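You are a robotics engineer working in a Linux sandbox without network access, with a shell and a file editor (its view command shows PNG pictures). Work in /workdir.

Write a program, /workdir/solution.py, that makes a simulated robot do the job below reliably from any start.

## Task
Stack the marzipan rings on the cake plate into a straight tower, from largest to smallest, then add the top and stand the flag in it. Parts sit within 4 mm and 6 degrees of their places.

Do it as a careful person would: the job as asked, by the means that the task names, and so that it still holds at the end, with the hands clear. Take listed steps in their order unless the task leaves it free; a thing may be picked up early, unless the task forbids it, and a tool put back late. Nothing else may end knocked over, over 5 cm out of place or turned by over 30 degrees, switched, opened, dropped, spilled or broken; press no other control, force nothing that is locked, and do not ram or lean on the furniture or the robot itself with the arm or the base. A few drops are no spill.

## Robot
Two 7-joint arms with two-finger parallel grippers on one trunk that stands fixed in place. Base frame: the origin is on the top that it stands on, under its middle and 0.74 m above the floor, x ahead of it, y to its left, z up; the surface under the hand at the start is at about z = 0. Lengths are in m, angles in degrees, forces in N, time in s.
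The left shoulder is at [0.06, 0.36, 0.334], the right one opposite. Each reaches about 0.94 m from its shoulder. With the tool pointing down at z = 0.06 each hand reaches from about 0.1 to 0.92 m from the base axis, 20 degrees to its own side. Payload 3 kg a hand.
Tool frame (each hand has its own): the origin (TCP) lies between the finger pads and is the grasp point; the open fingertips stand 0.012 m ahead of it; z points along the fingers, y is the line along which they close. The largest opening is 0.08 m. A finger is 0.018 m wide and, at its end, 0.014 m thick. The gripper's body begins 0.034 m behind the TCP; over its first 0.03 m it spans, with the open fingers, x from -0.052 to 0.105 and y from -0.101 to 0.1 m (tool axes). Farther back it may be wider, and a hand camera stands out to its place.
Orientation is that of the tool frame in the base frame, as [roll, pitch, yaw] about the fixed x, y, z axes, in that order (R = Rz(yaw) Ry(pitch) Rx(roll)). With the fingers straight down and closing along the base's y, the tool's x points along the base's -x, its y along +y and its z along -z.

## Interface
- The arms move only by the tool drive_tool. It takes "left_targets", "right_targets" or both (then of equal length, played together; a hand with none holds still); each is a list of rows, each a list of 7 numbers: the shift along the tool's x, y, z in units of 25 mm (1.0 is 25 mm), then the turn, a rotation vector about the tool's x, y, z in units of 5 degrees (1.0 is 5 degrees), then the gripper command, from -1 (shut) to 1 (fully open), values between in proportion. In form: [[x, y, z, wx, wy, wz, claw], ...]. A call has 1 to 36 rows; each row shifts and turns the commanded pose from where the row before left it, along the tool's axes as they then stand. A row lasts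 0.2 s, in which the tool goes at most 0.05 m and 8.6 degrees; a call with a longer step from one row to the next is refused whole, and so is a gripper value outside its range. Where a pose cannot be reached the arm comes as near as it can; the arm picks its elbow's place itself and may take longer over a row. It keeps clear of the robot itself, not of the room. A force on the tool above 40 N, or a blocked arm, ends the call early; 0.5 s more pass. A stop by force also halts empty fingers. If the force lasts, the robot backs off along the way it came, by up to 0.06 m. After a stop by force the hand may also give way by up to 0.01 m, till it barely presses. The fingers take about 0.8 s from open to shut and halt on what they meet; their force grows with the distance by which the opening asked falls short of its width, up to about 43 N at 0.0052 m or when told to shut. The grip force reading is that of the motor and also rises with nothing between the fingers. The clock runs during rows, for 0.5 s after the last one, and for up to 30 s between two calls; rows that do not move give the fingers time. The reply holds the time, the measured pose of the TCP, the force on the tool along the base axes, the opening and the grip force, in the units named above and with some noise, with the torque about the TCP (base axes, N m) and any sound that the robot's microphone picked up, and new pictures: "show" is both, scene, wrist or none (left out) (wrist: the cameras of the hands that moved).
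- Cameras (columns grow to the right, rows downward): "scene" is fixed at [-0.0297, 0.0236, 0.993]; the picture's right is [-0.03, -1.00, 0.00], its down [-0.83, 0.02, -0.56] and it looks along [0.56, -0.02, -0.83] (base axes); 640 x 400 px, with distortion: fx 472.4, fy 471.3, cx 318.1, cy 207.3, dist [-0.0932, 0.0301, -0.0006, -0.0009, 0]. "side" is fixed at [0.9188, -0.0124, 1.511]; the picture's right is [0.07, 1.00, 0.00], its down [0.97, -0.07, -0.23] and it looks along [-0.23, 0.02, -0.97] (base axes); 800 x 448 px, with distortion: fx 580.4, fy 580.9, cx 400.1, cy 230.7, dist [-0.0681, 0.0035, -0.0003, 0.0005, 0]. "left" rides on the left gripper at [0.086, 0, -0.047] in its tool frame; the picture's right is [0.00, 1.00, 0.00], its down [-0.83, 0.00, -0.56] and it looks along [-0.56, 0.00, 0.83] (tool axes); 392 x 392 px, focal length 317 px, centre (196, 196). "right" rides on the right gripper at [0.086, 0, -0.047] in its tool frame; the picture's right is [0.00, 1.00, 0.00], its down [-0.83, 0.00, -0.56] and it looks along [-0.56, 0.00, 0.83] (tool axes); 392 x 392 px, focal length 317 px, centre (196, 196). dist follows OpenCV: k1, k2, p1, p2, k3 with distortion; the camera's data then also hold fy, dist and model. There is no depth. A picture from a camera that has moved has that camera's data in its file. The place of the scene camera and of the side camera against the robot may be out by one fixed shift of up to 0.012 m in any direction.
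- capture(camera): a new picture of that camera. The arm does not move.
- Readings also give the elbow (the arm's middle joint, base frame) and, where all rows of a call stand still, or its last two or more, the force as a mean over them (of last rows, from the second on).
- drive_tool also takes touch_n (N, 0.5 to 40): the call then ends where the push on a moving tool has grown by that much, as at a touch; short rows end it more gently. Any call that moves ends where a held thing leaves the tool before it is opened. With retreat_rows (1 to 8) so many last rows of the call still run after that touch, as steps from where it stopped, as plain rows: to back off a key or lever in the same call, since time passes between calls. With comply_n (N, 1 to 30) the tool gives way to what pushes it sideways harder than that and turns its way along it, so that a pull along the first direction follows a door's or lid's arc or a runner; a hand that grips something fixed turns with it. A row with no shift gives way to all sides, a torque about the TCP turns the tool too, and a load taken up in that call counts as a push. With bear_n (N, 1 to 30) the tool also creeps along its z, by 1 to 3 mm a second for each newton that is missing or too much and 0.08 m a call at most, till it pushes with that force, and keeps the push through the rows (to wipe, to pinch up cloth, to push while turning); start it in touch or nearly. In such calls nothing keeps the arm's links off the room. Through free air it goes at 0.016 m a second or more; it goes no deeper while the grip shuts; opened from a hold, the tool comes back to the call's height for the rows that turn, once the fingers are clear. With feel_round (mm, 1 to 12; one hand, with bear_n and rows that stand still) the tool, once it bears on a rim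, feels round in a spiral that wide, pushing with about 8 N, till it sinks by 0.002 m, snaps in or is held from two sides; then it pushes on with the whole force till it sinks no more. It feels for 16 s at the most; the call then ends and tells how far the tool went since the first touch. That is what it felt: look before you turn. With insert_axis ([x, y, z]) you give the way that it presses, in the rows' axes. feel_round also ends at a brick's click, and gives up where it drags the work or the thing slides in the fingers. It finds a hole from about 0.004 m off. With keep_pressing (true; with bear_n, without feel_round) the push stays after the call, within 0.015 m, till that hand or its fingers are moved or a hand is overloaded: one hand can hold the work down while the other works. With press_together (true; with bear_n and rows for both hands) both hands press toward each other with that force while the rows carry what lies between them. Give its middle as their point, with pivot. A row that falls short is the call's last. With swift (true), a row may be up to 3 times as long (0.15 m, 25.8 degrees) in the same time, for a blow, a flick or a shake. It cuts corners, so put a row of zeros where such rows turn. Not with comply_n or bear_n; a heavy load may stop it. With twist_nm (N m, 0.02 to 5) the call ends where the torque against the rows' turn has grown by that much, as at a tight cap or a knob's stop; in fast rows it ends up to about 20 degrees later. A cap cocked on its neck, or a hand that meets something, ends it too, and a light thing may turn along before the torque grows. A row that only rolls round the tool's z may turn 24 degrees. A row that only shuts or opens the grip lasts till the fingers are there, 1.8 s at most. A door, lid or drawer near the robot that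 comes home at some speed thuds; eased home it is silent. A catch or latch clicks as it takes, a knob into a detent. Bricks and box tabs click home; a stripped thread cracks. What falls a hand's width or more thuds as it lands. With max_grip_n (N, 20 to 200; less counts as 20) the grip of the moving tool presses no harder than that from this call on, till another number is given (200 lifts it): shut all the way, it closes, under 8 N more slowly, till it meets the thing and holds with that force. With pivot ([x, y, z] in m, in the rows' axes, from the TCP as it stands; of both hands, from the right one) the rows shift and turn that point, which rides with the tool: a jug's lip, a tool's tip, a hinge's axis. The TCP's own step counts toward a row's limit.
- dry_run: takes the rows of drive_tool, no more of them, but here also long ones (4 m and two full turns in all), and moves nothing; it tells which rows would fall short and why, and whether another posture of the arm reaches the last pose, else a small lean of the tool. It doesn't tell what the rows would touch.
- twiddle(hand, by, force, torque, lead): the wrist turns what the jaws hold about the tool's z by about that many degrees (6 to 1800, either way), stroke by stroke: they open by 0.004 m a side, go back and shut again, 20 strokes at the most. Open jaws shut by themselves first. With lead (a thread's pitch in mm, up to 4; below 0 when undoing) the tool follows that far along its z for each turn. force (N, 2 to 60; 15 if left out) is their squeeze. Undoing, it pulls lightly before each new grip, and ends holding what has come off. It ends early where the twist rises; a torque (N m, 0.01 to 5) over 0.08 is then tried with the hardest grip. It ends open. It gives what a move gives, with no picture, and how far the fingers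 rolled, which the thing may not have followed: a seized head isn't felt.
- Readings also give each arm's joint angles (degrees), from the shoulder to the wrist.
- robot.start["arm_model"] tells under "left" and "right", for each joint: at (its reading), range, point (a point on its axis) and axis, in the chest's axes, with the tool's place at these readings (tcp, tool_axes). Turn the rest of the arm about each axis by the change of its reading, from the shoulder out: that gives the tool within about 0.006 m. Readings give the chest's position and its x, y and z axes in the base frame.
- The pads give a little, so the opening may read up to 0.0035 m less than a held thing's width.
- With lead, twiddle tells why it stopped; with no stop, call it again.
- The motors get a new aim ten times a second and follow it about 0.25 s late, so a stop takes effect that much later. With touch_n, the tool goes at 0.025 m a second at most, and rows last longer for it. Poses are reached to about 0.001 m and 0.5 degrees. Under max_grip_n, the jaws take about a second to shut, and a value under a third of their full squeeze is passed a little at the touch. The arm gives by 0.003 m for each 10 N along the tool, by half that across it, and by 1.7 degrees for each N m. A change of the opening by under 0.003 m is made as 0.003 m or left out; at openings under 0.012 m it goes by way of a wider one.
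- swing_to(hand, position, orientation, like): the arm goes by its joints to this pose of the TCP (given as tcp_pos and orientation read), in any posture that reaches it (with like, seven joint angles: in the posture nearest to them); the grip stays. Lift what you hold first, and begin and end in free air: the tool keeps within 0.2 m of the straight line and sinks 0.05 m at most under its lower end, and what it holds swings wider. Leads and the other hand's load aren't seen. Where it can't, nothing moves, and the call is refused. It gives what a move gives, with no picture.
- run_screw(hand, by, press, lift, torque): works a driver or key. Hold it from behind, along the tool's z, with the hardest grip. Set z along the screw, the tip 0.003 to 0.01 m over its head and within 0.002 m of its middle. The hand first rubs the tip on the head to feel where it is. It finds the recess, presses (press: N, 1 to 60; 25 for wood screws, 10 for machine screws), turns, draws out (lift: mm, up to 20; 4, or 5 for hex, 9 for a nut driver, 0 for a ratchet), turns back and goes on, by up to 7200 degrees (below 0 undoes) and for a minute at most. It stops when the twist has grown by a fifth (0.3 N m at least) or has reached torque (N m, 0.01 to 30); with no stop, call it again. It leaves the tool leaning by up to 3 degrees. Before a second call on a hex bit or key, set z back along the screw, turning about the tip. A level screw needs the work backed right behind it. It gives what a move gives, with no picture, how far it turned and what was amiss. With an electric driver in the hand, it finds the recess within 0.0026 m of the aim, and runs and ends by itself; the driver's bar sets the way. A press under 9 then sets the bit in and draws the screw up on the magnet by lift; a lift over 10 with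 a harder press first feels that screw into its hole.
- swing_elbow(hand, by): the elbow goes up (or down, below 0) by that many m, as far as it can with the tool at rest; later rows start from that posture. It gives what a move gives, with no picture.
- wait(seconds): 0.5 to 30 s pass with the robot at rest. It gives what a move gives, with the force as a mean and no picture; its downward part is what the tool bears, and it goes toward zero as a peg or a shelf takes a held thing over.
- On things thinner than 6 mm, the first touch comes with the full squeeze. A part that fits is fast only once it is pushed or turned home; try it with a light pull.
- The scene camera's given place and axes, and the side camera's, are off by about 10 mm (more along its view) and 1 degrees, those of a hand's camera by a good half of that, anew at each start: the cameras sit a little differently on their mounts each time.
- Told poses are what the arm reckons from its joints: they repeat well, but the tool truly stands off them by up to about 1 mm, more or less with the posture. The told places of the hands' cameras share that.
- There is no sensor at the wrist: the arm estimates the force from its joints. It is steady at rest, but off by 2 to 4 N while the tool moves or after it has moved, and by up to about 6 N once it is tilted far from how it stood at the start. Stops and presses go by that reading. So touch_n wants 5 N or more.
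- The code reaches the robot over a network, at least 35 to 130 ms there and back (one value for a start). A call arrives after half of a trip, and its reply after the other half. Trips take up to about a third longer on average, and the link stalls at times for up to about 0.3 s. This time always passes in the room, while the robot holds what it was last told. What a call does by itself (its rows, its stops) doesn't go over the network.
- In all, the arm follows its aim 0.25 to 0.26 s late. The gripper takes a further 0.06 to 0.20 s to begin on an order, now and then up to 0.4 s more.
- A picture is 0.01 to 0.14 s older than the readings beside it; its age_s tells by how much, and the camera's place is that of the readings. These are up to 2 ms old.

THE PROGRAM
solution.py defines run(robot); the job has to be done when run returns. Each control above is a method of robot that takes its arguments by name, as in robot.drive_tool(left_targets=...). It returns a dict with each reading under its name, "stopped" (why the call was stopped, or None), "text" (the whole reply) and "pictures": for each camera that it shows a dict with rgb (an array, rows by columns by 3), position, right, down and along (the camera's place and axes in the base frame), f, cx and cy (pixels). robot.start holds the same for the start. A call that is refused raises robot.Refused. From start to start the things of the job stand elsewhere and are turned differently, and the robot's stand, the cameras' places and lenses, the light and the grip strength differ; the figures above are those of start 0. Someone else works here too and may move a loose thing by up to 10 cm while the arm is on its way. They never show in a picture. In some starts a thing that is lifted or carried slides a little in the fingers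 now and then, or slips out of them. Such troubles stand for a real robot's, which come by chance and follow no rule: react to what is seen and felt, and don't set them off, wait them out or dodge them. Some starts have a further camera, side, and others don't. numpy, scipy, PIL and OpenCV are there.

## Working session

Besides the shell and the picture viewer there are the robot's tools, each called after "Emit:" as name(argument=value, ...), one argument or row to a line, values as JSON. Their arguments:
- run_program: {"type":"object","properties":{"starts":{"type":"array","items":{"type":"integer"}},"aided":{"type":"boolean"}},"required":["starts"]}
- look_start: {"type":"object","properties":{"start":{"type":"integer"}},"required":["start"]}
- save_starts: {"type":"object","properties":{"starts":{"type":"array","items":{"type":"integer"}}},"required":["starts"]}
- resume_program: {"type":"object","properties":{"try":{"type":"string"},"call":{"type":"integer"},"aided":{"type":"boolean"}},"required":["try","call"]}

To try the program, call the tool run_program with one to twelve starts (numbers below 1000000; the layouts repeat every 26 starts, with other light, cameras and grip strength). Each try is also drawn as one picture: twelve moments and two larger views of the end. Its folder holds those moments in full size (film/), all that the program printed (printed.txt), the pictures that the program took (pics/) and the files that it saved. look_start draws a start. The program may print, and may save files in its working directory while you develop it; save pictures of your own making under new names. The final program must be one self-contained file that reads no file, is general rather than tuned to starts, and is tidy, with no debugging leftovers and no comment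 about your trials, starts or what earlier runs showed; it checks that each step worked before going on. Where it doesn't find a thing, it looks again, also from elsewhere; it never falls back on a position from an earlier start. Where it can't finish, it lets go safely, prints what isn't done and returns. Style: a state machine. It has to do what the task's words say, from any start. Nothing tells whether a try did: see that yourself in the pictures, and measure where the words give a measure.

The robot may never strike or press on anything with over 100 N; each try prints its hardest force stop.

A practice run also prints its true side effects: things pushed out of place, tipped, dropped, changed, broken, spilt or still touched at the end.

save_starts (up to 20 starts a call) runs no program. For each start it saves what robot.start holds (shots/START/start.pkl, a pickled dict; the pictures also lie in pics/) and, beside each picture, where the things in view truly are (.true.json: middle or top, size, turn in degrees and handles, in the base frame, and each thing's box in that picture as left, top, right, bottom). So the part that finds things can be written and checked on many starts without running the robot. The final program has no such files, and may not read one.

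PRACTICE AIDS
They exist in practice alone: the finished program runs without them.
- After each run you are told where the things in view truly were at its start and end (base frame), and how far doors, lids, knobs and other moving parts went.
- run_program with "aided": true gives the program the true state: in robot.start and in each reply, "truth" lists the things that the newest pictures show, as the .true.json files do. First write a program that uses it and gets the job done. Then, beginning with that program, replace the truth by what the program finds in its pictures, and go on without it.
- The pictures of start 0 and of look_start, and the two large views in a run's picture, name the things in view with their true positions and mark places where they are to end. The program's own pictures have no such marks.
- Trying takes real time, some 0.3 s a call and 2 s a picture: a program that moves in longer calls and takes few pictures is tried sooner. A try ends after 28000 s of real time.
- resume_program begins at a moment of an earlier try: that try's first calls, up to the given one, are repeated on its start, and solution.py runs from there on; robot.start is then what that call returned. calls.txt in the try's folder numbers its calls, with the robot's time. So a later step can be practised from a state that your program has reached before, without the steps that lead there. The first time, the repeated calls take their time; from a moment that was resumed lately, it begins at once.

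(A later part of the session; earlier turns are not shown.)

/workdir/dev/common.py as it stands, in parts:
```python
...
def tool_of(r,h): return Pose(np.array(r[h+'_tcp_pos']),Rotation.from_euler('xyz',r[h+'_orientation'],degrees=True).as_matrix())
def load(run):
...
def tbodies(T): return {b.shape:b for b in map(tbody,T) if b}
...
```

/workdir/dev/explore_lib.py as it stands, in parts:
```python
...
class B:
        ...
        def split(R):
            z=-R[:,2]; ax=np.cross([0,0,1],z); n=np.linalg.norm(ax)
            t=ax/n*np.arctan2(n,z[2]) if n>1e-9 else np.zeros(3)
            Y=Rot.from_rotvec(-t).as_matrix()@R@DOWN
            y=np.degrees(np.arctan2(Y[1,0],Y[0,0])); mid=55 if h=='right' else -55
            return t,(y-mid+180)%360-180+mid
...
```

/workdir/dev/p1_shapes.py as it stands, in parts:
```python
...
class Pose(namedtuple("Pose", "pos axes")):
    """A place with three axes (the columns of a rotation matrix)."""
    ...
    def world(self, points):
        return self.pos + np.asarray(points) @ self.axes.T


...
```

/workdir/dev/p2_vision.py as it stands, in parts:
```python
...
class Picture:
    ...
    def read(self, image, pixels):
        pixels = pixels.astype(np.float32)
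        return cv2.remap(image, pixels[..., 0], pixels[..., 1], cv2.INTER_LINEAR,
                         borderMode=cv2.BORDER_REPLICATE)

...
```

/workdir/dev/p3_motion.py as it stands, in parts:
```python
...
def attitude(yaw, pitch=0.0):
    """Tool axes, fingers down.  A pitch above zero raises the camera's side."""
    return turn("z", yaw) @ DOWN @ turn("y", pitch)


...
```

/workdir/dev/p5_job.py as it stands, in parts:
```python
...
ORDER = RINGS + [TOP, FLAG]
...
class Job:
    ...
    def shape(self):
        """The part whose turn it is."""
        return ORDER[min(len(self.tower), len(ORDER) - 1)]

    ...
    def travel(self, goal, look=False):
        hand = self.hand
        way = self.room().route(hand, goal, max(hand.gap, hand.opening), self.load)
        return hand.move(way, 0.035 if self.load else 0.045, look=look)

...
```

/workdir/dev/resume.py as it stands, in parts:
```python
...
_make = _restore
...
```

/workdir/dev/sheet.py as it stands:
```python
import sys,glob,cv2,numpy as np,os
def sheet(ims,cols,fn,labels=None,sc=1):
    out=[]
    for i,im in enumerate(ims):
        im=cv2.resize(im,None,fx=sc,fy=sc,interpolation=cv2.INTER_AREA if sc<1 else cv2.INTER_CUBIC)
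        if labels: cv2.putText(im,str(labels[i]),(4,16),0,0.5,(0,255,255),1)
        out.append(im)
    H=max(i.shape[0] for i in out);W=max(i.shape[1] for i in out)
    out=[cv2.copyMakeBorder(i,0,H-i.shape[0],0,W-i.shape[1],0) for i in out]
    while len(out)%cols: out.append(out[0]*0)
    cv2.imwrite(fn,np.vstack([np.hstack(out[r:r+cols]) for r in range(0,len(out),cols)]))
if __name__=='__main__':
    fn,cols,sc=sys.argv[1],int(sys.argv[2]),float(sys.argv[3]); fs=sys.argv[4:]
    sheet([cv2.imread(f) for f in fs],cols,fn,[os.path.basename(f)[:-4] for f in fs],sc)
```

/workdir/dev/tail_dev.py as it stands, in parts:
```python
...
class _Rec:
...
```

```bash
cd /workdir; cut -c1-260 runs/014_start6/printed.txt | head -12; python3 - <<'E'
import sys; sys.path.insert(0,'dev')
exec(open('dev/common.py').read())
for run in ['013_start6','014_start6']:
    st,log=pickle.load(open(f'runs/{run}/log.pkl','rb'))
    for k,(tag,r) in enumerate(log):
        if run=='013_start6' and not 130<k<160: continue
        T=r.get('truth') or []
        s=[(o['name'][-4:],o['centre'],o['tilt']) for o in T if 'top' in o['name'] or 'flag' in o['name'] or (o['name']=='marzipan ring' and o['size'][0]<0.06)]
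        print(k+1,tag,s)
E
```

```text
   [1] t=390.8 cpu=0.2 inspect/look/travel flag r 9 p=[0.6427, -0.0168, 0.2009] o=[179.9, -0.2, -99.7] F=[-1.0, -0.1, 1.4] gap=0.0799 0.1 q=[12, 32, 21, 96, -14, 55, -42] 
   [2] t=392.6 cpu=0.2 inspect/travel flag r 5 p=[0.649, 0.0228, 0.1583] o=[-179.3, -0.3, -100.4] F=[1.6, 1.5, 0.9] gap=0.0413 0.1 q=[17, 40, 20, 89, -16, 54, -37] 
   [3] t=395.8 cpu=0.1 grasp flag r 12 p=[0.6479, 0.0223, 0.1131] o=[-179.4, -0.3, -99.9] F=[1.2, 0.8, 2.2] gap=0.0317 0.1 q=[18, 44, 19, 90, -18, 49, -37] 
DEV share at grip 0.967741935483871 0.5344827586206896
   [4] t=397.8 cpu=0.0 grasp flag r 3 p=[0.6478, 0.0222, 0.1129] o=[-179.4, -0.3, -99.9] F=[1.2, 0.9, 2.2] gap=0.0125 16.2 q=[18, 44, 19, 90, -18, 49, -37] 
   [5] t=399.4 cpu=0.0 grasp flag r 5 p=[0.6476, 0.0226, 0.1485] o=[-179.4, -0.3, -99.9] F=[0.1, 0.6, -0.8] gap=0.0125 17.2 q=[17, 40, 20, 90, -17, 52, -37]  held true [-19.4   3.5  49.4] tilt 1 est [-0. -0. 49.]
   [6] t=406.0 cpu=0.9 carry/travel flag r 25 p=[0.4804, -0.0302, 0.3527] o=[179.8, -0.2, -104.7] F=[0.7, 0.6, 2.0] gap=0.0125 16.8 q=[14, -3, 24, 119, 2, 64, -38]  held true [-19.2   3.2  49.6] tilt 1 est [-0. -0. 49.]
DEV held 1.0 0.85 [  0.2  -0.3 102.3] [-0.003  0.006 -1.   ]
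   [7] t=407.5 cpu=0.1 set_down/put flag r 4 p=[0.4805, -0.03, 0.3325] o=[-180.0, 0.2, -105.2] F=[0.2, -0.6, 1.4] gap=0.0125 17.2 q=[14, -2, 24, 121, 1, 61, -38]  held true [-19.5   3.8  48.6] tilt 1 est [ 0.1 -0.  49.3]
DEV held 1.0 0.85 [ 1.000e-01 -3.000e-01  1.023e+02] [-0.002  0.006 -1.   ]
   [8] t=409.0 cpu=0.0 set_down/put flag r 4 p=[0.48, -0.0309, 0.3339] o=[179.3, 0.0, -104.7] F=[0.6, 0.1, -0.9] gap=0.0125 16.7 q=[14, -2, 24, 121, 2, 62, -38]  held true [-19.5   3.5  48.9] tilt 1 est [ 0.   0.  49.3]
DEV held 1.0 0.85 [ -0.   -0.3 102.3] [-0.     0.006 -1.   ]
132 inspect/travel 55 mm ring [('ring', [0.634, 0.106, 0.02], 0), (' top', [0.633, -0.04, 0.024], 0), ('flag', [0.649, 0.042, 0.064], 1)]
133 grasp 55 mm ring [('ring', [0.634, 0.106, 0.02], 0), (' top', [0.633, -0.04, 0.024], 0), ('flag', [0.649, 0.042, 0.064], 1)]
134 grasp 55 mm ring [('ring', [0.634, 0.106, 0.02], 0), (' top', [0.633, -0.04, 0.024], 0), ('flag', [0.649, 0.042, 0.064], 1)]
135 grasp 55 mm ring [('ring', [0.634, 0.106, 0.02], 0), (' top', [0.633, -0.04, 0.024], 0), ('flag', [0.649, 0.042, 0.064], 1)]
136 grasp 55 mm ring [('ring', [0.634, 0.106, 0.055], 0), (' top', [0.633, -0.04, 0.024], 0), ('flag', [0.649, 0.042, 0.064], 1)]
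137 carry/travel 55 mm ring [('ring', [0.479, -0.028, 0.239], 1), (' top', [0.633, -0.04, 0.024], 0), ('flag', [0.649, 0.042, 0.064], 1)]
138 set_down/put 55 mm ring [('ring', [0.48, -0.028, 0.194], 0), (' top', [0.633, -0.04, 0.024], 0), ('flag', [0.649, 0.042, 0.064], 1)]
139 set_down/put 55 mm ring [('ring', [0.479, -0.028, 0.184], 0), (' top', [0.633, -0.04, 0.024], 0), ('flag', [0.649, 0.042, 0.064], 1)]
140 set_down/put/let_go 55 mm ring [('ring', [0.479, -0.028, 0.184], 0), (' top', [0.633, -0.04, 0.024], 0), ('flag', [0.649, 0.042, 0.064], 1)]
141 set_down/put/let_go 55 mm ring [('ring', [0.479, -0.028, 0.184], 0), (' top', [0.633, -0.04, 0.024], 0), ('flag', [0.649, 0.042, 0.064], 1)]
142 verify/look/travel 55 mm ring [('ring', [0.479, -0.028, 0.184], 0), (' top', [0.633, -0.04, 0.024], 0), ('flag', [0.649, 0.042, 0.064], 1)]
143 inspect/look/use/travel top [('ring', [0.479, -0.028, 0.184], 0), (' top', [0.633, -0.04, 0.024], 0), ('flag', [0.649, 0.042, 0.064], 1)]
144 inspect/look/travel top [('ring', [0.479, -0.028, 0.184], 0), (' top', [0.633, -0.04, 0.024], 0), ('flag', [0.649, 0.042, 0.064], 1)]
145 inspect/travel top [('ring', [0.479, -0.028, 0.184], 0), (' top', [0.633, -0.04, 0.024], 0), ('flag', [0.649, 0.042, 0.064], 1)]
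146 grasp top [('ring', [0.479, -0.028, 0.184], 0), (' top', [0.633, -0.04, 0.024], 0), ('flag', [0.649, 0.042, 0.064], 1)]
147 grasp top [('ring', [0.479, -0.028, 0.184], 0), (' top', [0.633, -0.04, 0.024], 0), ('flag', [0.649, 0.042, 0.064], 1)]
148 grasp top [('ring', [0.479, -0.028, 0.184], 0), (' top', [0.633, -0.04, 0.024], 0), ('flag', [0.649, 0.042, 0.064], 1)]
149 grasp top [('ring', [0.479, -0.028, 0.184], 0), (' top', [0.632, -0.04, 0.059], 0), ('flag', [0.649, 0.042, 0.064], 1)]
150 carry/travel top [('ring', [0.479, -0.028, 0.184], 0), (' top', [0.479, -0.031, 0.26], 1), ('flag', [0.649, 0.042, 0.064], 1)]
151 set_down/put top [('ring', [0.479, -0.028, 0.184], 0), (' top', [0.479, -0.03, 0.214], 0), ('flag', [0.649, 0.042, 0.064], 1)]
152 set_down/put top [('ring', [0.479, -0.028, 0.183], 0), (' top', [0.48, -0.03, 0.205], 0), ('flag', [0.649, 0.042, 0.064], 1)]
153 set_down/put/let_go top [('ring', [0.48, -0.028, 0.184], 0), (' top', [0.48, -0.03, 0.205], 0), ('flag', [0.649, 0.042, 0.064], 1)]
154 set_down/put/let_go top [('ring', [0.48, -0.028, 0.184], 0), (' top', [0.48, -0.03, 0.205], 0), ('flag', [0.649, 0.042, 0.064], 1)]
155 verify/look/travel top [('ring', [0.48, -0.028, 0.184], 0), (' top', [0.48, -0.03, 0.205], 0), ('flag', [0.649, 0.042, 0.064], 1)]
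156 inspect/look/travel flag [('ring', [0.48, -0.028, 0.184], 0), (' top', [0.48, -0.03, 0.205], 0), ('flag', [0.649, 0.042, 0.064], 1)]
157 inspect/travel flag [('ring', [0.48, -0.028, 0.184], 0), (' top', [0.48, -0.03, 0.205], 0), ('flag', [0.649, 0.042, 0.064], 1)]
158 grasp flag [('ring', [0.48, -0.028, 0.184], 0), (' top', [0.48, -0.03, 0.205], 0), ('flag', [0.649, 0.042, 0.064], 1)]
159 grasp flag [('ring', [0.48, -0.028, 0.184], 0), (' top', [0.48, -0.03, 0.205], 0), ('flag', [0.649, 0.042, 0.064], 1)]
160 grasp flag [('ring', [0.48, -0.028, 0.184], 0), (' top', [0.48, -0.03, 0.205], 0), ('flag', [0.649, 0.043, 0.098], 1)]
1 inspect/look/travel flag [('ring', [0.48, -0.028, 0.184], 0), (' top', [0.48, -0.03, 0.205], 0), ('flag', [0.649, 0.042, 0.064], 1)]
2 inspect/travel flag [('ring', [0.48, -0.028, 0.184], 0), (' top', [0.48, -0.03, 0.205], 0), ('flag', [0.649, 0.042, 0.064], 1)]
3 grasp flag [('ring', [0.48, -0.028, 0.184], 0), (' top', [0.48, -0.03, 0.205], 0), ('flag', [0.649, 0.042, 0.064], 1)]
4 grasp flag [('ring', [0.48, -0.028, 0.184], 0), (' top', [0.48, -0.03, 0.205], 0), ('flag', [0.648, 0.042, 0.064], 1)]
5 grasp flag [('ring', [0.48, -0.028, 0.184], 0), (' top', [0.48, -0.03, 0.205], 0), ('flag', [0.648, 0.042, 0.099], 1)]
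6 carry/travel flag [('ring', [0.48, -0.028, 0.184], 0), (' top', [0.48, -0.03, 0.205], 0), ('flag', [0.482, -0.011, 0.303], 1)]
7 set_down/put flag [('ring', [0.48, -0.028, 0.184], 0), (' top', [0.48, -0.03, 0.205], 0), ('flag', [0.482, -0.01, 0.284], 1)]
8 set_down/put flag [('ring', [0.48, -0.028, 0.184], 0), (' top', [0.48, -0.03, 0.205], 0), ('flag', [0.481, -0.011, 0.285], 1)]
9 set_down/put flag [('ring', [0.48, -0.028, 0.183], 0), (' top', [0.479, -0.032, 0.205], 0), ('flag', [0.481, -0.011, 0.249], 1)]
10 set_down/put flag [('ring', [0.479, -0.028, 0.183], 0), (' top', [0.478, -0.032, 0.205], 0), ('flag', [0.481, -0.011, 0.249], 1)]
11 set_down/put/let_go flag [('ring', [0.48, -0.028, 0.184], 0), (' top', [0.478, -0.032, 0.205], 0), ('flag', [0.481, -0.008, 0.248], 5)]
12 set_down/put/let_go flag [('ring', [0.48, -0.028, 0.184], 0), (' top', [0.478, -0.032, 0.205], 0), ('flag', [0.481, -0.008, 0.248], 5)]
13 verify/look/travel flag [('ring', [0.48, -0.028, 0.184], 0), (' top', [0.478, -0.032, 0.205], 0), ('flag', [0.481, -0.008, 0.248], 5)]
14 verify/look/travel flag [('ring', [0.48, -0.028, 0.184], 0), (' top', [0.478, -0.032, 0.205], 0), ('flag', [0.481, -0.008, 0.248], 5)]
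15 finish/rest_hands/use/travel flag [('ring', [0.48, -0.028, 0.184], 0), (' top', [0.478, -0.032, 0.205], 0), ('flag', [0.481, -0.008, 0.248], 5)]
```

View /workdir/runs/014_start6/film.png

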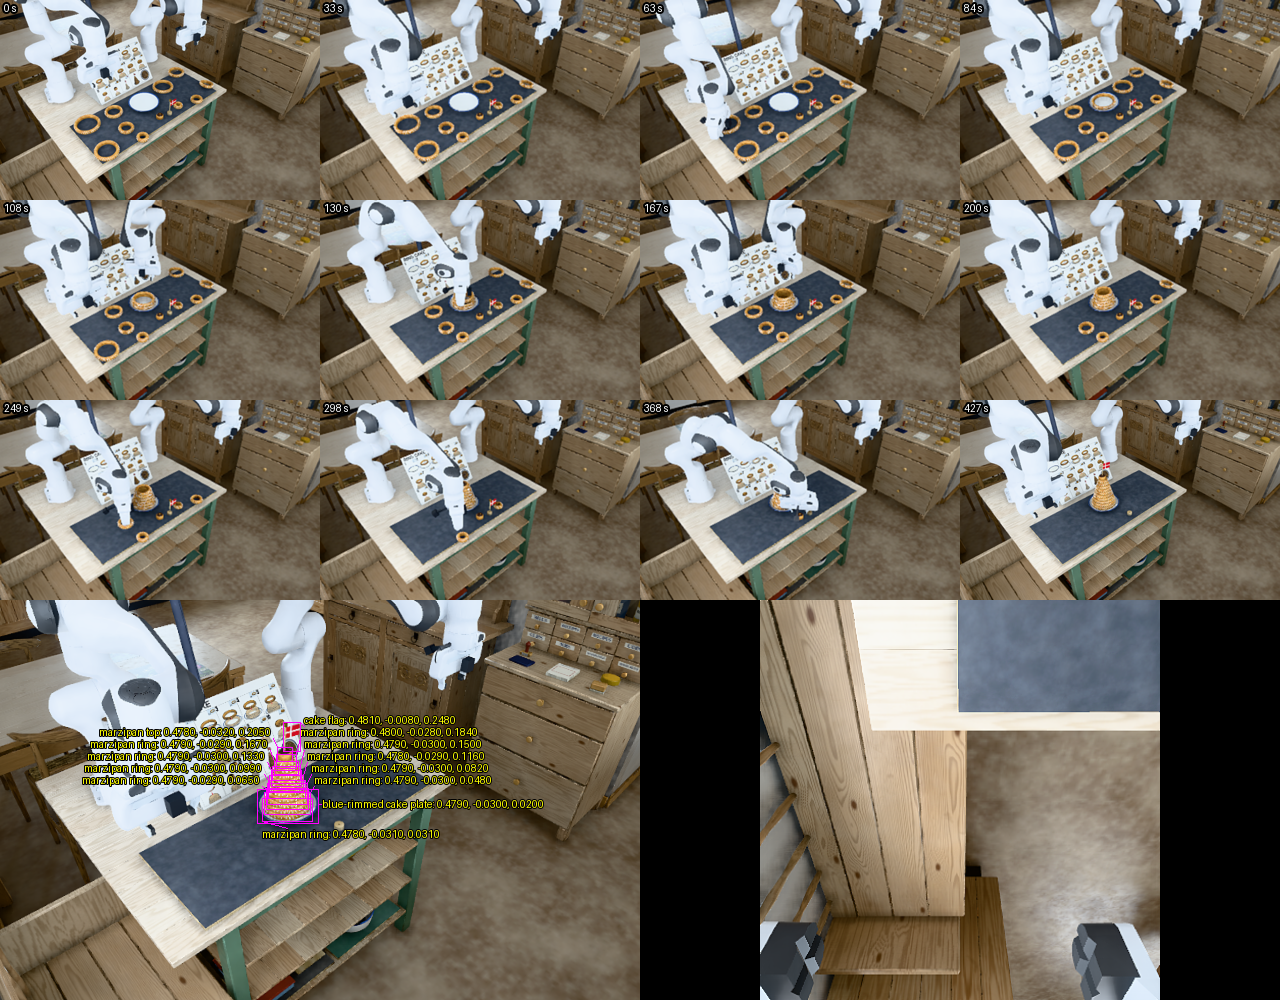

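```bash
cd /workdir; python3 - <<'E'
import sys; sys.path.insert(0,'dev')
exec(open('dev/common.py').read())
st,log=pickle.load(open(f'runs/014_start6/log.pkl','rb'))
print(log[8][1]['text'][:1500]); print('-----'); print(log[7][1]['text'][:1200]); print(log[7][1].keys())
E
sed -n 160,170p runs/014_start6/calls.txt | cut -c1-600
```

```text
time_s: 411.8
left_tcp_pos: [0.6595, 0.4605, 0.3341]
left_orientation: [-179.8, 0.1, -180.0]
left_contact_force: [1.2, -0.2, 0.1]
left_torque: [0.01, 0.08, 0.02]
left_finger_gap: 0.0799
left_grasp_force: 0.1
left_joint angles: [-0.8, 10.3, -9.4, 105.1, 2.1, 64.6, -10.9]
left_elbow: [0.1972, 0.3751, 0.6301]
right_tcp_pos: [0.4798, -0.0307, 0.2982]
right_orientation: [-180.0, 0.2, -104.2]
right_contact_force: [1.0, 1.0, 0.6]
right_torque: [-0.17, -0.04, -0.06]
right_finger_gap: 0.0125
right_grasp_force: 16.0
right_joint angles: [13.7, -0.5, 24.3, 124.3, 0.4, 55.9, -38.0]
right_elbow: [0.1219, -0.3099, 0.6513]
right joints allow a turn about the tool's z of: [150.0, -170.0]
chest position: [0.0001, 0.0, 0.3341]
chest axes: [[1.0, 0.0, 0.0], [0.0, 1.0, 0.0], [0.0, 0.0, 1.0]]
stopped in row 10 (right hand): the force on the tool changed by as much as was asked; the commanded pose now lies on the row's line, as far along as the tool got
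-----
time_s: 409.0
left_tcp_pos: [0.6595, 0.4606, 0.3341]
left_orientation: [-179.8, 0.1, -180.0]
left_contact_force: [1.1, -0.2, 0.1]
left_torque: [0.0, 0.06, 0.01]
left_finger_gap: 0.0799
left_grasp_force: 0.0
left_joint angles: [-0.8, 10.3, -9.4, 105.1, 2.1, 64.6, -10.9]
left_elbow: [0.1972, 0.3751, 0.6301]
right_tcp_pos: [0.48, -0.0309, 0.3339]
right_orientation: [179.3, 0.0, -104.7]
right_contact_force: [0.6, 0.1, -0.9]
right_torque: [-0.14, -0.05, 0.16]
right_finger_gap: 0.0125
right_grasp_force: 16.7
right_joint angles: [13.5, -2.4, 24.2, 120.8, 1.7, 61.9, -38.5]
right_elbow: [0.1131, -0.313, 0.653]
right joints allow a turn about the tool's z of: [150.0, -170.0]
chest position: [0.0001, 0.0, 0.3341]
chest axes: [[1.0, 0.0, 0.0], [0.0, 1.0, 0.0], [0.0, 0.0, 1.0]]
dict_keys(['stopped', 'text', 'time_s', 'left_tcp_pos', 'left_orientation', 'left_contact_force', 'left_torque', 'left_finger_gap', 'left_grasp_force', 'left_joint angles', 'left_elbow', 'right_tcp_pos', 'right_orientation', 'right_contact_force', 'right_torque', 'right_finger_gap', 'right_grasp_force', 'right_joint angles', 'right_elbow', "right joints allow a turn about the tool's z of", 'chest position', 'chest axes', 'truth', 'pictures', 'snap'])
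160 399.4 s drive_tool
161 406.0 s drive_tool
162 407.5 s drive_tool
163 409.0 s drive_tool
164 411.8 s drive_tool
165 413.2 s drive_tool
166 414.6 s drive_tool
167 416.2 s drive_tool
168 418.2 s drive_tool
169 421.8 s drive_tool
170 427.4 s drive_tool
```

```bash
cd /workdir; cat > /tmp/acc.py <<'E'
import sys; sys.path.insert(0,'/workdir/dev')
exec(open('/workdir/dev/common.py').read())
A=[]
for run in sys.argv[1:]:
    st,log=pickle.load(open(f'/workdir/runs/{run}/log.pkl','rb'))
    print(run)
    T={}
    for k,(tag,r) in enumerate(log):
        T.update({b.shape.name:b for b in tbodies(r.get('truth') or []).values()})
        if tag.startswith('set_down/put/let_go') and not log[k-1][0].startswith('set_down/put/let_go'):
            nm=tag.split(' ',1)[1]
            h=[h for h in('left','right') if log[k-1][1][h+'_grasp_force']>1]
            if not h: continue
            h=h[0]; pr=log[k-1][1]; tool=tool_of(pr,h); snap=pr['snap']
            pl=[a for n,a,b in snap['bodies'] if n=='plate'][0]
            est=tool.world(snap['load'][1])
            j=k
            while j<len(log)-1 and log[j][0].endswith(nm): j+=1
            T2=dict(T); T2.update({b.shape.name:b for b in tbodies(log[j-1][1].get('truth') or []).values()})
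            ver=[a for n,a,b in log[j][1]['snap']['bodies'] if n==nm]; pl2=[a for n,a,b in log[j][1]['snap']['bodies'] if n=='plate'][0]
            tt=lambda v:(v*[1,1,0]@tool.axes)[:2]*1000
            if not ver: continue
            row=np.r_[tt(T2[nm].pos-T2['plate'].pos),tt(est-pl),tt(ver[0]-pl2),tt(pl-T2['plate'].pos),tt(ver[0]-T2[nm].pos)]
            print(f'{nm:12s} {h[0]} true off {row[:2]} est at release {row[2:4]} verify {row[4:6]} plate err {row[6:8]} part err {row[8:]} z {ver[0][2]*1000:.1f}')
            A.append((nm,row))
for nm in [s.name for s in ORDER]:
    R=np.array([r for n,r in A if n==nm])
    if len(R): print(nm,R.mean(0),'rms',np.sqrt((R[:,:2]**2).sum(1).mean()).round(2))
E
python3 /tmp/acc.py 013_start9 013_start1 013_start6 013_start25
```

```text
013_start9
145 mm ring  r true off [ 0.96 -0.26] est at release [-0.41 -0.3 ] verify [ 1.17 -0.2 ] plate err [0.13 0.37] part err [0.35 0.18] z 22.1
135 mm ring  l true off [-0.7   0.71] est at release [-0.54  0.08] verify [-0.36  0.53] plate err [-0.19  0.63] part err [0.23 0.5 ] z 39.3
125 mm ring  r true off [0. 0.] est at release [-0.08 -0.2 ] verify [-0.06  0.11] plate err [0.11 0.43] part err [0.07 0.29] z 56.3
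115 mm ring  l true off [0.97 0.26] est at release [0.65 0.13] verify [0.56 0.13] plate err [0.51 0.86] part err [-0.03  1.01] z 73.2
105 mm ring  r true off [-1.22 -0.71] est at release [-0.84 -0.63] verify [-0.48 -0.47] plate err [0.12 0.11] part err [0.73 0.17] z 90.2
95 mm ring   l true off [-0.    1.41] est at release [-0.57 -0.13] verify [-0.84  0.55] plate err [0.18 0.9 ] part err [-0.81  0.03] z 107.2
85 mm ring   r true off [-0.5  -0.87] est at release [ 0.   -0.02] verify [-0.15 -0.13] plate err [-0.16  0.  ] part err [0.73 0.69] z 124.2
75 mm ring   l true off [ 1.37 -0.36] est at release [0.55 0.22] verify [ 0.53 -0.29] plate err [0.5  0.66] part err [-0.42  1.19] z 141.2
65 mm ring   r true off [ 0.71 -1.22] est at release [ 0.1  -0.89] verify [ 1.07 -0.78] plate err [ 0.14 -0.12] part err [0.61 0.28] z 158.1
55 mm ring   l true off [0.87 0.5 ] est at release [ 0.52 -0.19] verify [-0.46 -0.41] plate err [0.26 1.  ] part err [-0.99  0.42] z 175.2
top          r true off [-0.97  0.26] est at release [0.01 0.33] verify [-0.54  0.27] plate err [-0.09 -0.18] part err [ 0.46 -0.25] z 192.2
013_start1
145 mm ring  r true off [0. 0.] est at release [-0.19  0.5 ] verify [-0.29  0.32] plate err [0.16 0.05] part err [-0.27  0.48] z 22.1
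135 mm ring  l true off [-0.7   0.71] est at release [-0.24  0.18] verify [-1.12  0.54] plate err [0.48 0.29] part err [ 0.22 -0.19] z 39.4
125 mm ring  r true off [0. 0.] est at release [-0.29  0.2 ] verify [-0.24 -0.38] plate err [-0.25 -0.03] part err [-0.33  0.07] z 56.4
115 mm ring  l true off [-2.55 -0.73] est at release [-0.12  0.48] verify [-1.67  0.85] plate err [ 0.08 -0.45] part err [1.05 0.82] z 72.7
105 mm ring  r true off [1.01 1.73] est at release [0.33 0.14] verify [0.84 0.57] plate err [0.02 0.45] part err [-0.37 -0.76] z 90.4
95 mm ring   l true off [0.71 0.7 ] est at release [-0.14  0.29] verify [-0.03  0.31] plate err [0.88 0.16] part err [ 0.18 -0.43] z 107.3
85 mm ring   r true off [0. 0.] est at release [ 0.21 -0.09] verify [ 0.04 -0.33] plate err [-0.04  0.3 ] part err [0.1  0.16] z 124.3
75 mm ring   l true off [ 1.37 -0.36] est at release [-0.1   0.02] verify [ 0.83 -0.14] plate err [ 0.88 -0.13] part err [0.42 0.17] z 141.3
65 mm ring   r true off [0. 0.] est at release [-0.17 -0.97] verify [-0.42 -0.94] plate err [-0.11  0.47] part err [-0.02 -0.72] z 158.3
55 mm ring   l true off [0. 0.] est at release [-0.63 -0.11] verify [-0.51 -0.33] plate err [0.98 0.21] part err [ 0.65 -0.39] z 175.3
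top          r true off [0.34 1.37] est at release [-0.21 -0.13] verify [-0.46 -0.11] plate err [0.14 0.58] part err [-0.44 -0.83] z 192.4
flag         l true off [ 3.   -0.67] est at release [-0.07  0.49] verify [0.49 0.32] plate err [ 0.91 -0.62] part err [-1.95  0.14] z 195.5
013_start6
145 mm ring  r true off [ 1.41 -0.  ] est at release [ 0.33 -0.61] verify [ 1.3 -0.6] plate err [-0.49  0.34] part err [-0.54 -0.25] z 22.2
135 mm ring  l true off [0. 0.] est at release [-0.12 -0.42] verify [-0.15 -0.05] plate err [-0.04  0.03] part err [ 0.31 -0.17] z 39.5
125 mm ring  r true off [-0.71  0.7 ] est at release [-0.57 -0.68] verify [-0.57 -0.29] plate err [-0.4   0.34] part err [-0.22 -0.69] z 56.6
115 mm ring  l true off [0.97 0.26] est at release [-0.17  0.31] verify [-0.51  0.37] plate err [ 0.2  -0.05] part err [-0.96 -0.18] z 73.5
105 mm ring  r true off [0. 0.] est at release [-0.12 -0.24] verify [ 0.3  -0.07] plate err [-0.14  0.25] part err [0.06 0.06] z 90.5
95 mm ring   l true off [ 1.41 -0.  ] est at release [0.62 0.3 ] verify [0.34 0.32] plate err [ 0.56 -0.19] part err [-0.34  0.05] z 107.5
85 mm ring   r true off [-0.87  0.5 ] est at release [-0.11 -0.42] verify [-0.4   0.05] plate err [-0.34  0.22] part err [ 0.18 -0.35] z 124.5
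75 mm ring   l true off [-0.37 -1.36] est at release [-0.39 -0.56] verify [-1.65 -0.78] plate err [ 0.61 -0.48] part err [-0.51  0.41] z 141.4
65 mm ring   r true off [-0.37  1.36] est at release [-0.6   0.49] verify [-0.4   0.54] plate err [-0.25  0.08] part err [-0.01 -0.73] z 158.5
55 mm ring   l true off [ 1.62 -1.  ] est at release [-0.26 -0.16] verify [0.51 0.23] plate err [ 0.77 -0.47] part err [-0.71  0.62] z 175.4
top          r true off [ 0.48 -0.87] est at release [0.21 0.01] verify [ 0.65 -0.13] plate err [ 0.19 -0.73] part err [0.27 0.13] z 192.5
013_start25
145 mm ring  r true off [0.71 0.71] est at release [0.15 0.21] verify [-0.08  0.56] plate err [0.04 0.32] part err [-0.46  0.01] z 21.8
135 mm ring  l true off [-0.7  -1.23] est at release [ 0.2  -0.01] verify [-0.38 -0.42] plate err [-0.28 -0.49] part err [0.   0.14] z 39.2
125 mm ring  r true off [0.71 0.71] est at release [ 0.1  -0.27] verify [0.42 0.22] plate err [0.17 0.02] part err [ 0.03 -0.35] z 56.1
115 mm ring  l true off [0. 0.] est at release [-0.06  0.39] verify [-0.92  0.37] plate err [-0.   -0.15] part err [-0.91  0.04] z 73.1
105 mm ring  r true off [1.36 0.37] est at release [ 0.69 -0.27] verify [1.22 0.53] plate err [0.4  0.49] part err [0.37 0.22] z 90.0
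95 mm ring   l true off [ 0.5  -0.86] est at release [0.04 0.02] verify [-0.45 -0.34] plate err [ 0.35 -0.49] part err [-0.47  0.14] z 107.0
85 mm ring   r true off [0. 0.] est at release [-0.1  -0.37] verify [-0.12  0.2 ] plate err [0.44 0.42] part err [0.38 0.29] z 124.0
75 mm ring   l true off [ 0.5  -0.86] est at release [-0.18 -0.1 ] verify [-0.59 -0.09] plate err [ 0.42 -0.51] part err [-0.54  0.32] z 141.0
65 mm ring   r true off [ 0.87 -0.5 ] est at release [-0.49 -0.47] verify [ 0.16 -0.15] plate err [0.42 0.06] part err [-0.01  0.48] z 158.0
55 mm ring   l true off [ 1.22 -0.71] est at release [ 0.06 -0.14] verify [-0.14 -0.17] plate err [ 0.49 -0.34] part err [-0.95 -0.02] z 174.9
top          l true off [-1.23  0.7 ] est at release [0.02 0.55] verify [-1.36  1.35] plate err [ 0.38 -0.6 ] part err [ 0.46 -0.12] z 192.0
145 mm ring [ 0.77  0.11 -0.03 -0.05  0.52  0.02 -0.04  0.27 -0.23  0.1 ] rms 1.0
135 mm ring [-0.53  0.05 -0.18 -0.04 -0.5   0.15 -0.01  0.12  0.19  0.07] rms 1.0
125 mm ring [-0.    0.35 -0.21 -0.24 -0.12 -0.08 -0.09  0.19 -0.11 -0.17] rms 0.71
115 mm ring [-0.15 -0.05  0.07  0.33 -0.63  0.43  0.2   0.05 -0.21  0.42] rms 1.5
105 mm ring [ 0.29  0.35  0.01 -0.25  0.47  0.14  0.1   0.32  0.2  -0.08] rms 1.41
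95 mm ring [ 0.66  0.31 -0.01  0.12 -0.24  0.21  0.49  0.1  -0.36 -0.05] rms 1.22
85 mm ring [-0.34 -0.09  0.   -0.22 -0.16 -0.05 -0.02  0.23  0.35  0.2 ] rms 0.71
75 mm ring [ 0.72 -0.74 -0.03 -0.1  -0.22 -0.32  0.6  -0.11 -0.26  0.52] rms 1.32
65 mm ring [ 0.3  -0.09 -0.29 -0.46  0.1  -0.33  0.05  0.12  0.14 -0.17] rms 1.12
55 mm ring [ 0.93 -0.3  -0.08 -0.15 -0.15 -0.17  0.63  0.1  -0.5   0.16] rms 1.29
top [-0.34  0.37  0.    0.19 -0.43  0.34  0.16 -0.23  0.19 -0.27] rms 1.22
flag [ 3.   -0.67 -0.07  0.49  0.49  0.32  0.91 -0.62 -1.95  0.14] rms 3.07
```

```bash
cd /workdir; cat > /tmp/x1.py <<'E'

def run(robot):
    rec = _Rec(robot); rec.job = job = _make(rec)
    h = job.hands[1]; job.hand = h
    job.travel(Pose(np.array([0.48, -0.03, 0.37]), attitude(75.3)))
    def go(name, dz, n, tail=1, **kw):
        rows = [[0, 0, dz / n / 25, 0, 0, 0, 1.0]] * n + [[0, 0, 0, 0, 0, 0, 1.0]] * tail
        r = robot.drive_tool(right_targets=rows, show='none', **kw)
        print(name, dz, n, tail, kw, r['right_tcp_pos'], r['right_orientation'], r['right_joint angles'])
    go('rest', 0, 1)
    go('down', 20, 3); go('rest', 0, 1); go('rest', 0, 3)
    go('down', 35, 8, touch_n=5); go('rest', 0, 1); go('rest', 0, 3)
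    go('up', -2, 2); go('rest', 0, 3)
    go('down', 2, 2); go('rest', 0, 3)
    go('up', -55, 4); go('rest', 0, 3)
    go('down', 20, 3); go('down', 5, 3); go('down', 5, 3, touch_n=5); go('down', 10, 5); go('down', 15, 10); go('rest', 0, 3)
    r = robot.drive_tool(right_targets=[[0,0,0,0.1,0,0,1.0]]*1+[[0,0,0,0,0,0,1.0]], show='none'); print('roll .5', r['right_tcp_pos'], r['right_orientation'])
    r = robot.drive_tool(right_targets=[[0,0,0,-0.1,0,0,1.0]]*1+[[0,0,0,0,0,0,1.0]], show='none'); print('roll -.5', r['right_tcp_pos'], r['right_orientation'])
    r = robot.drive_tool(right_targets=[[0.02,0,0,0,0,0,1.0]]*1+[[0,0,0,0,0,0,1.0]], show='none'); print('x .5', r['right_tcp_pos'], r['right_orientation'])
    r = robot.drive_tool(right_targets=[[0,0.02,0,0,0,0,1.0]]*1+[[0,0,0,0,0,0,1.0]], show='none'); print('y .5', r['right_tcp_pos'], r['right_orientation'])
E
python3 dev/resume.py 013_start6 155 /tmp/x1.py
```

```text
verify/look/travel top -> inspect/look/travel flag
```

Emit:
resume_program(
  try="013_start6",
  call=155,
  aided=true,
)

```text
start 6: the program ran to its end; ended at 423 s after 24 calls; force stops 0; side effects: none; picture: runs/015_start6/film.png
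truly, at the start (base frame, m): blue-rimmed cake plate middle [0.479, -0.03, 0.02], turned 90.0 degrees; marzipan ring middle [0.412, -0.377, 0.02], turned 31.0 degrees; marzipan ring middle [0.432, 0.168, 0.02], turned -85.0 degrees; marzipan ring middle [0.641, -0.399, 0.02], turned 170.0 degrees; marzipan ring middle [0.368, 0.354, 0.02], turned 138.0 degrees; marzipan ring middle [0.424, -0.21, 0.02], turned 90.0 degrees; marzipan ring middle [0.606, 0.402, 0.019], turned 112.0 degrees; marzipan ring middle [0.579, -0.234, 0.02], turned 90.0 degrees; marzipan ring middle [0.668, 0.231, 0.02], turned -177.0 degrees; marzipan ring middle [0.69, -0.211, 0.02], turned -153.0 degrees; marzipan ring middle [0.634, 0.106, 0.02], turned 90.0 degrees; marzipan top middle [0.633, -0.04, 0.024], turned -30.0 degrees; cake flag middle [0.649, 0.042, 0.064], turned 90.0 degrees; cake board middle [0.524, -0.029, 0.013], turned 90.0 degrees
truly, at the end (base frame, m): blue-rimmed cake plate middle [0.479, -0.03, 0.02], turned 90.0 degrees; marzipan ring middle [0.478, -0.031, 0.031], turned 35.0 degrees; marzipan ring middle [0.479, -0.03, 0.048], turned -60.0 degrees; marzipan ring middle [0.479, -0.029, 0.065], turned 174.0 degrees; marzipan ring middle [0.479, -0.03, 0.082], turned 124.0 degrees; marzipan ring middle [0.479, -0.03, 0.099], turned 91.0 degrees; marzipan ring middle [0.478, -0.029, 0.116], turned 106.0 degrees; marzipan ring middle [0.479, -0.03, 0.133], turned 91.0 degrees; marzipan ring middle [0.479, -0.03, 0.15], turned -179.0 degrees; marzipan ring middle [0.479, -0.029, 0.167], turned -153.0 degrees; marzipan ring middle [0.48, -0.028, 0.184], turned 90.0 degrees; marzipan top middle [0.48, -0.03, 0.205], turned -41.0 degrees; cake flag middle [0.649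, 0.042, 0.064], turned 90.0 degrees; cake board middle [0.524, -0.029, 0.013], turned 90.0 degrees; ring cake leaflet middle [0.21, -0.017, 0.133], turned 92.0 degrees
   [1] t=390.6 cpu=0.1 travel flag r 9 p=[0.4803, -0.0297, 0.3696] o=[-179.9, -0.1, -104.7] F=[1.0, -0.6, -0.5] gap=0.0799 0.1 q=[5, -4, 32, 117, 2, 66, -39] 
rest 0 1 1 {} [0.4803, -0.0297, 0.3695] [-179.9, -0.1, -104.7] [4.9, -4.5, 32.5, 117.4, 2.5, 66.4, -39.0]
down 20 3 1 {} [0.4796, -0.0291, 0.3492] [-179.9, -0.1, -104.6] [5.1, -3.6, 32.6, 119.5, 2.0, 63.5, -38.6]
rest 0 1 1 {} [0.4796, -0.0291, 0.3495] [-179.9, -0.1, -104.7] [5.1, -3.6, 32.6, 119.5, 2.0, 63.5, -38.6]
rest 0 3 1 {} [0.4796, -0.0291, 0.3494] [-179.9, -0.1, -104.7] [5.1, -3.6, 32.6, 119.5, 2.0, 63.5, -38.6]
down 35 8 1 {'touch_n': 5} [0.48, -0.0289, 0.3139] [-179.9, -0.1, -104.7] [5.4, -1.3, 32.7, 122.7, 0.7, 58.5, -37.6]
rest 0 1 1 {} [0.48, -0.029, 0.314] [-179.9, -0.1, -104.7] [5.4, -1.4, 32.7, 122.7, 0.7, 58.5, -37.6]
rest 0 3 1 {} [0.48, -0.029, 0.314] [-179.9, -0.1, -104.7] [5.4, -1.4, 32.7, 122.7, 0.7, 58.5, -37.6]
up -2 2 1 {} [0.4799, -0.0291, 0.3165] [-179.9, -0.1, -104.7] [5.4, -1.5, 32.7, 122.5, 0.8, 58.8, -37.7]
rest 0 3 1 {} [0.4799, -0.0291, 0.3164] [-179.9, -0.1, -104.7] [5.4, -1.5, 32.7, 122.5, 0.8, 58.8, -37.7]
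down 2 2 1 {} [0.4799, -0.0291, 0.3142] [-179.9, -0.1, -104.7] [5.4, -1.4, 32.7, 122.7, 0.7, 58.5, -37.6]
rest 0 3 1 {} [0.48, -0.0291, 0.3143] [-179.9, -0.1, -104.7] [5.4, -1.4, 32.7, 122.7, 0.7, 58.5, -37.6]
up -55 4 1 {} [0.4802, -0.03, 0.3697] [-179.9, 0.0, -104.7] [5.4, -4.5, 32.0, 117.4, 2.5, 66.4, -39.0]
rest 0 3 1 {} [0.4802, -0.03, 0.3695] [-179.9, -0.1, -104.7] [5.4, -4.5, 32.0, 117.4, 2.4, 66.4, -39.0]
down 20 3 1 {} [0.48, -0.03, 0.3491] [-179.9, -0.1, -104.6] [5.5, -3.6, 32.1, 119.5, 2.0, 63.5, -38.7]
down 5 3 1 {} [0.48, -0.0296, 0.3439] [-179.9, -0.1, -104.6] [5.6, -3.3, 32.1, 120.0, 1.8, 62.8, -38.5]
down 5 3 1 {'touch_n': 5} [0.48, -0.0295, 0.339] [-179.9, -0.1, -104.6] [5.6, -3.0, 32.1, 120.5, 1.6, 62.0, -38.4]
down 10 5 1 {} [0.48, -0.0294, 0.3288] [-179.9, -0.1, -104.7] [5.7, -2.3, 32.2, 121.4, 1.3, 60.6, -38.1]
down 15 10 1 {} [0.48, -0.0295, 0.3138] [-179.9, -0.1, -104.7] [5.8, -1.4, 32.2, 122.7, 0.7, 58.4, -37.7]
rest 0 3 1 {} [0.48, -0.0295, 0.3139] [-179.9, -0.1, -104.7] [5.8, -1.4, 32.2, 122.7, 0.7, 58.4, -37.7]
roll .5 [0.48, -0.0294, 0.3138] [-179.4, -0.3, -104.6]
roll -.5 [0.48, -0.0294, 0.3138] [-179.9, -0.1, -104.7]
x .5 [0.48, -0.0295, 0.3138] [-179.9, -0.1, -104.7]
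y .5 [0.4792, -0.0302, 0.3139] [-179.9, -0.1, -104.7]
```

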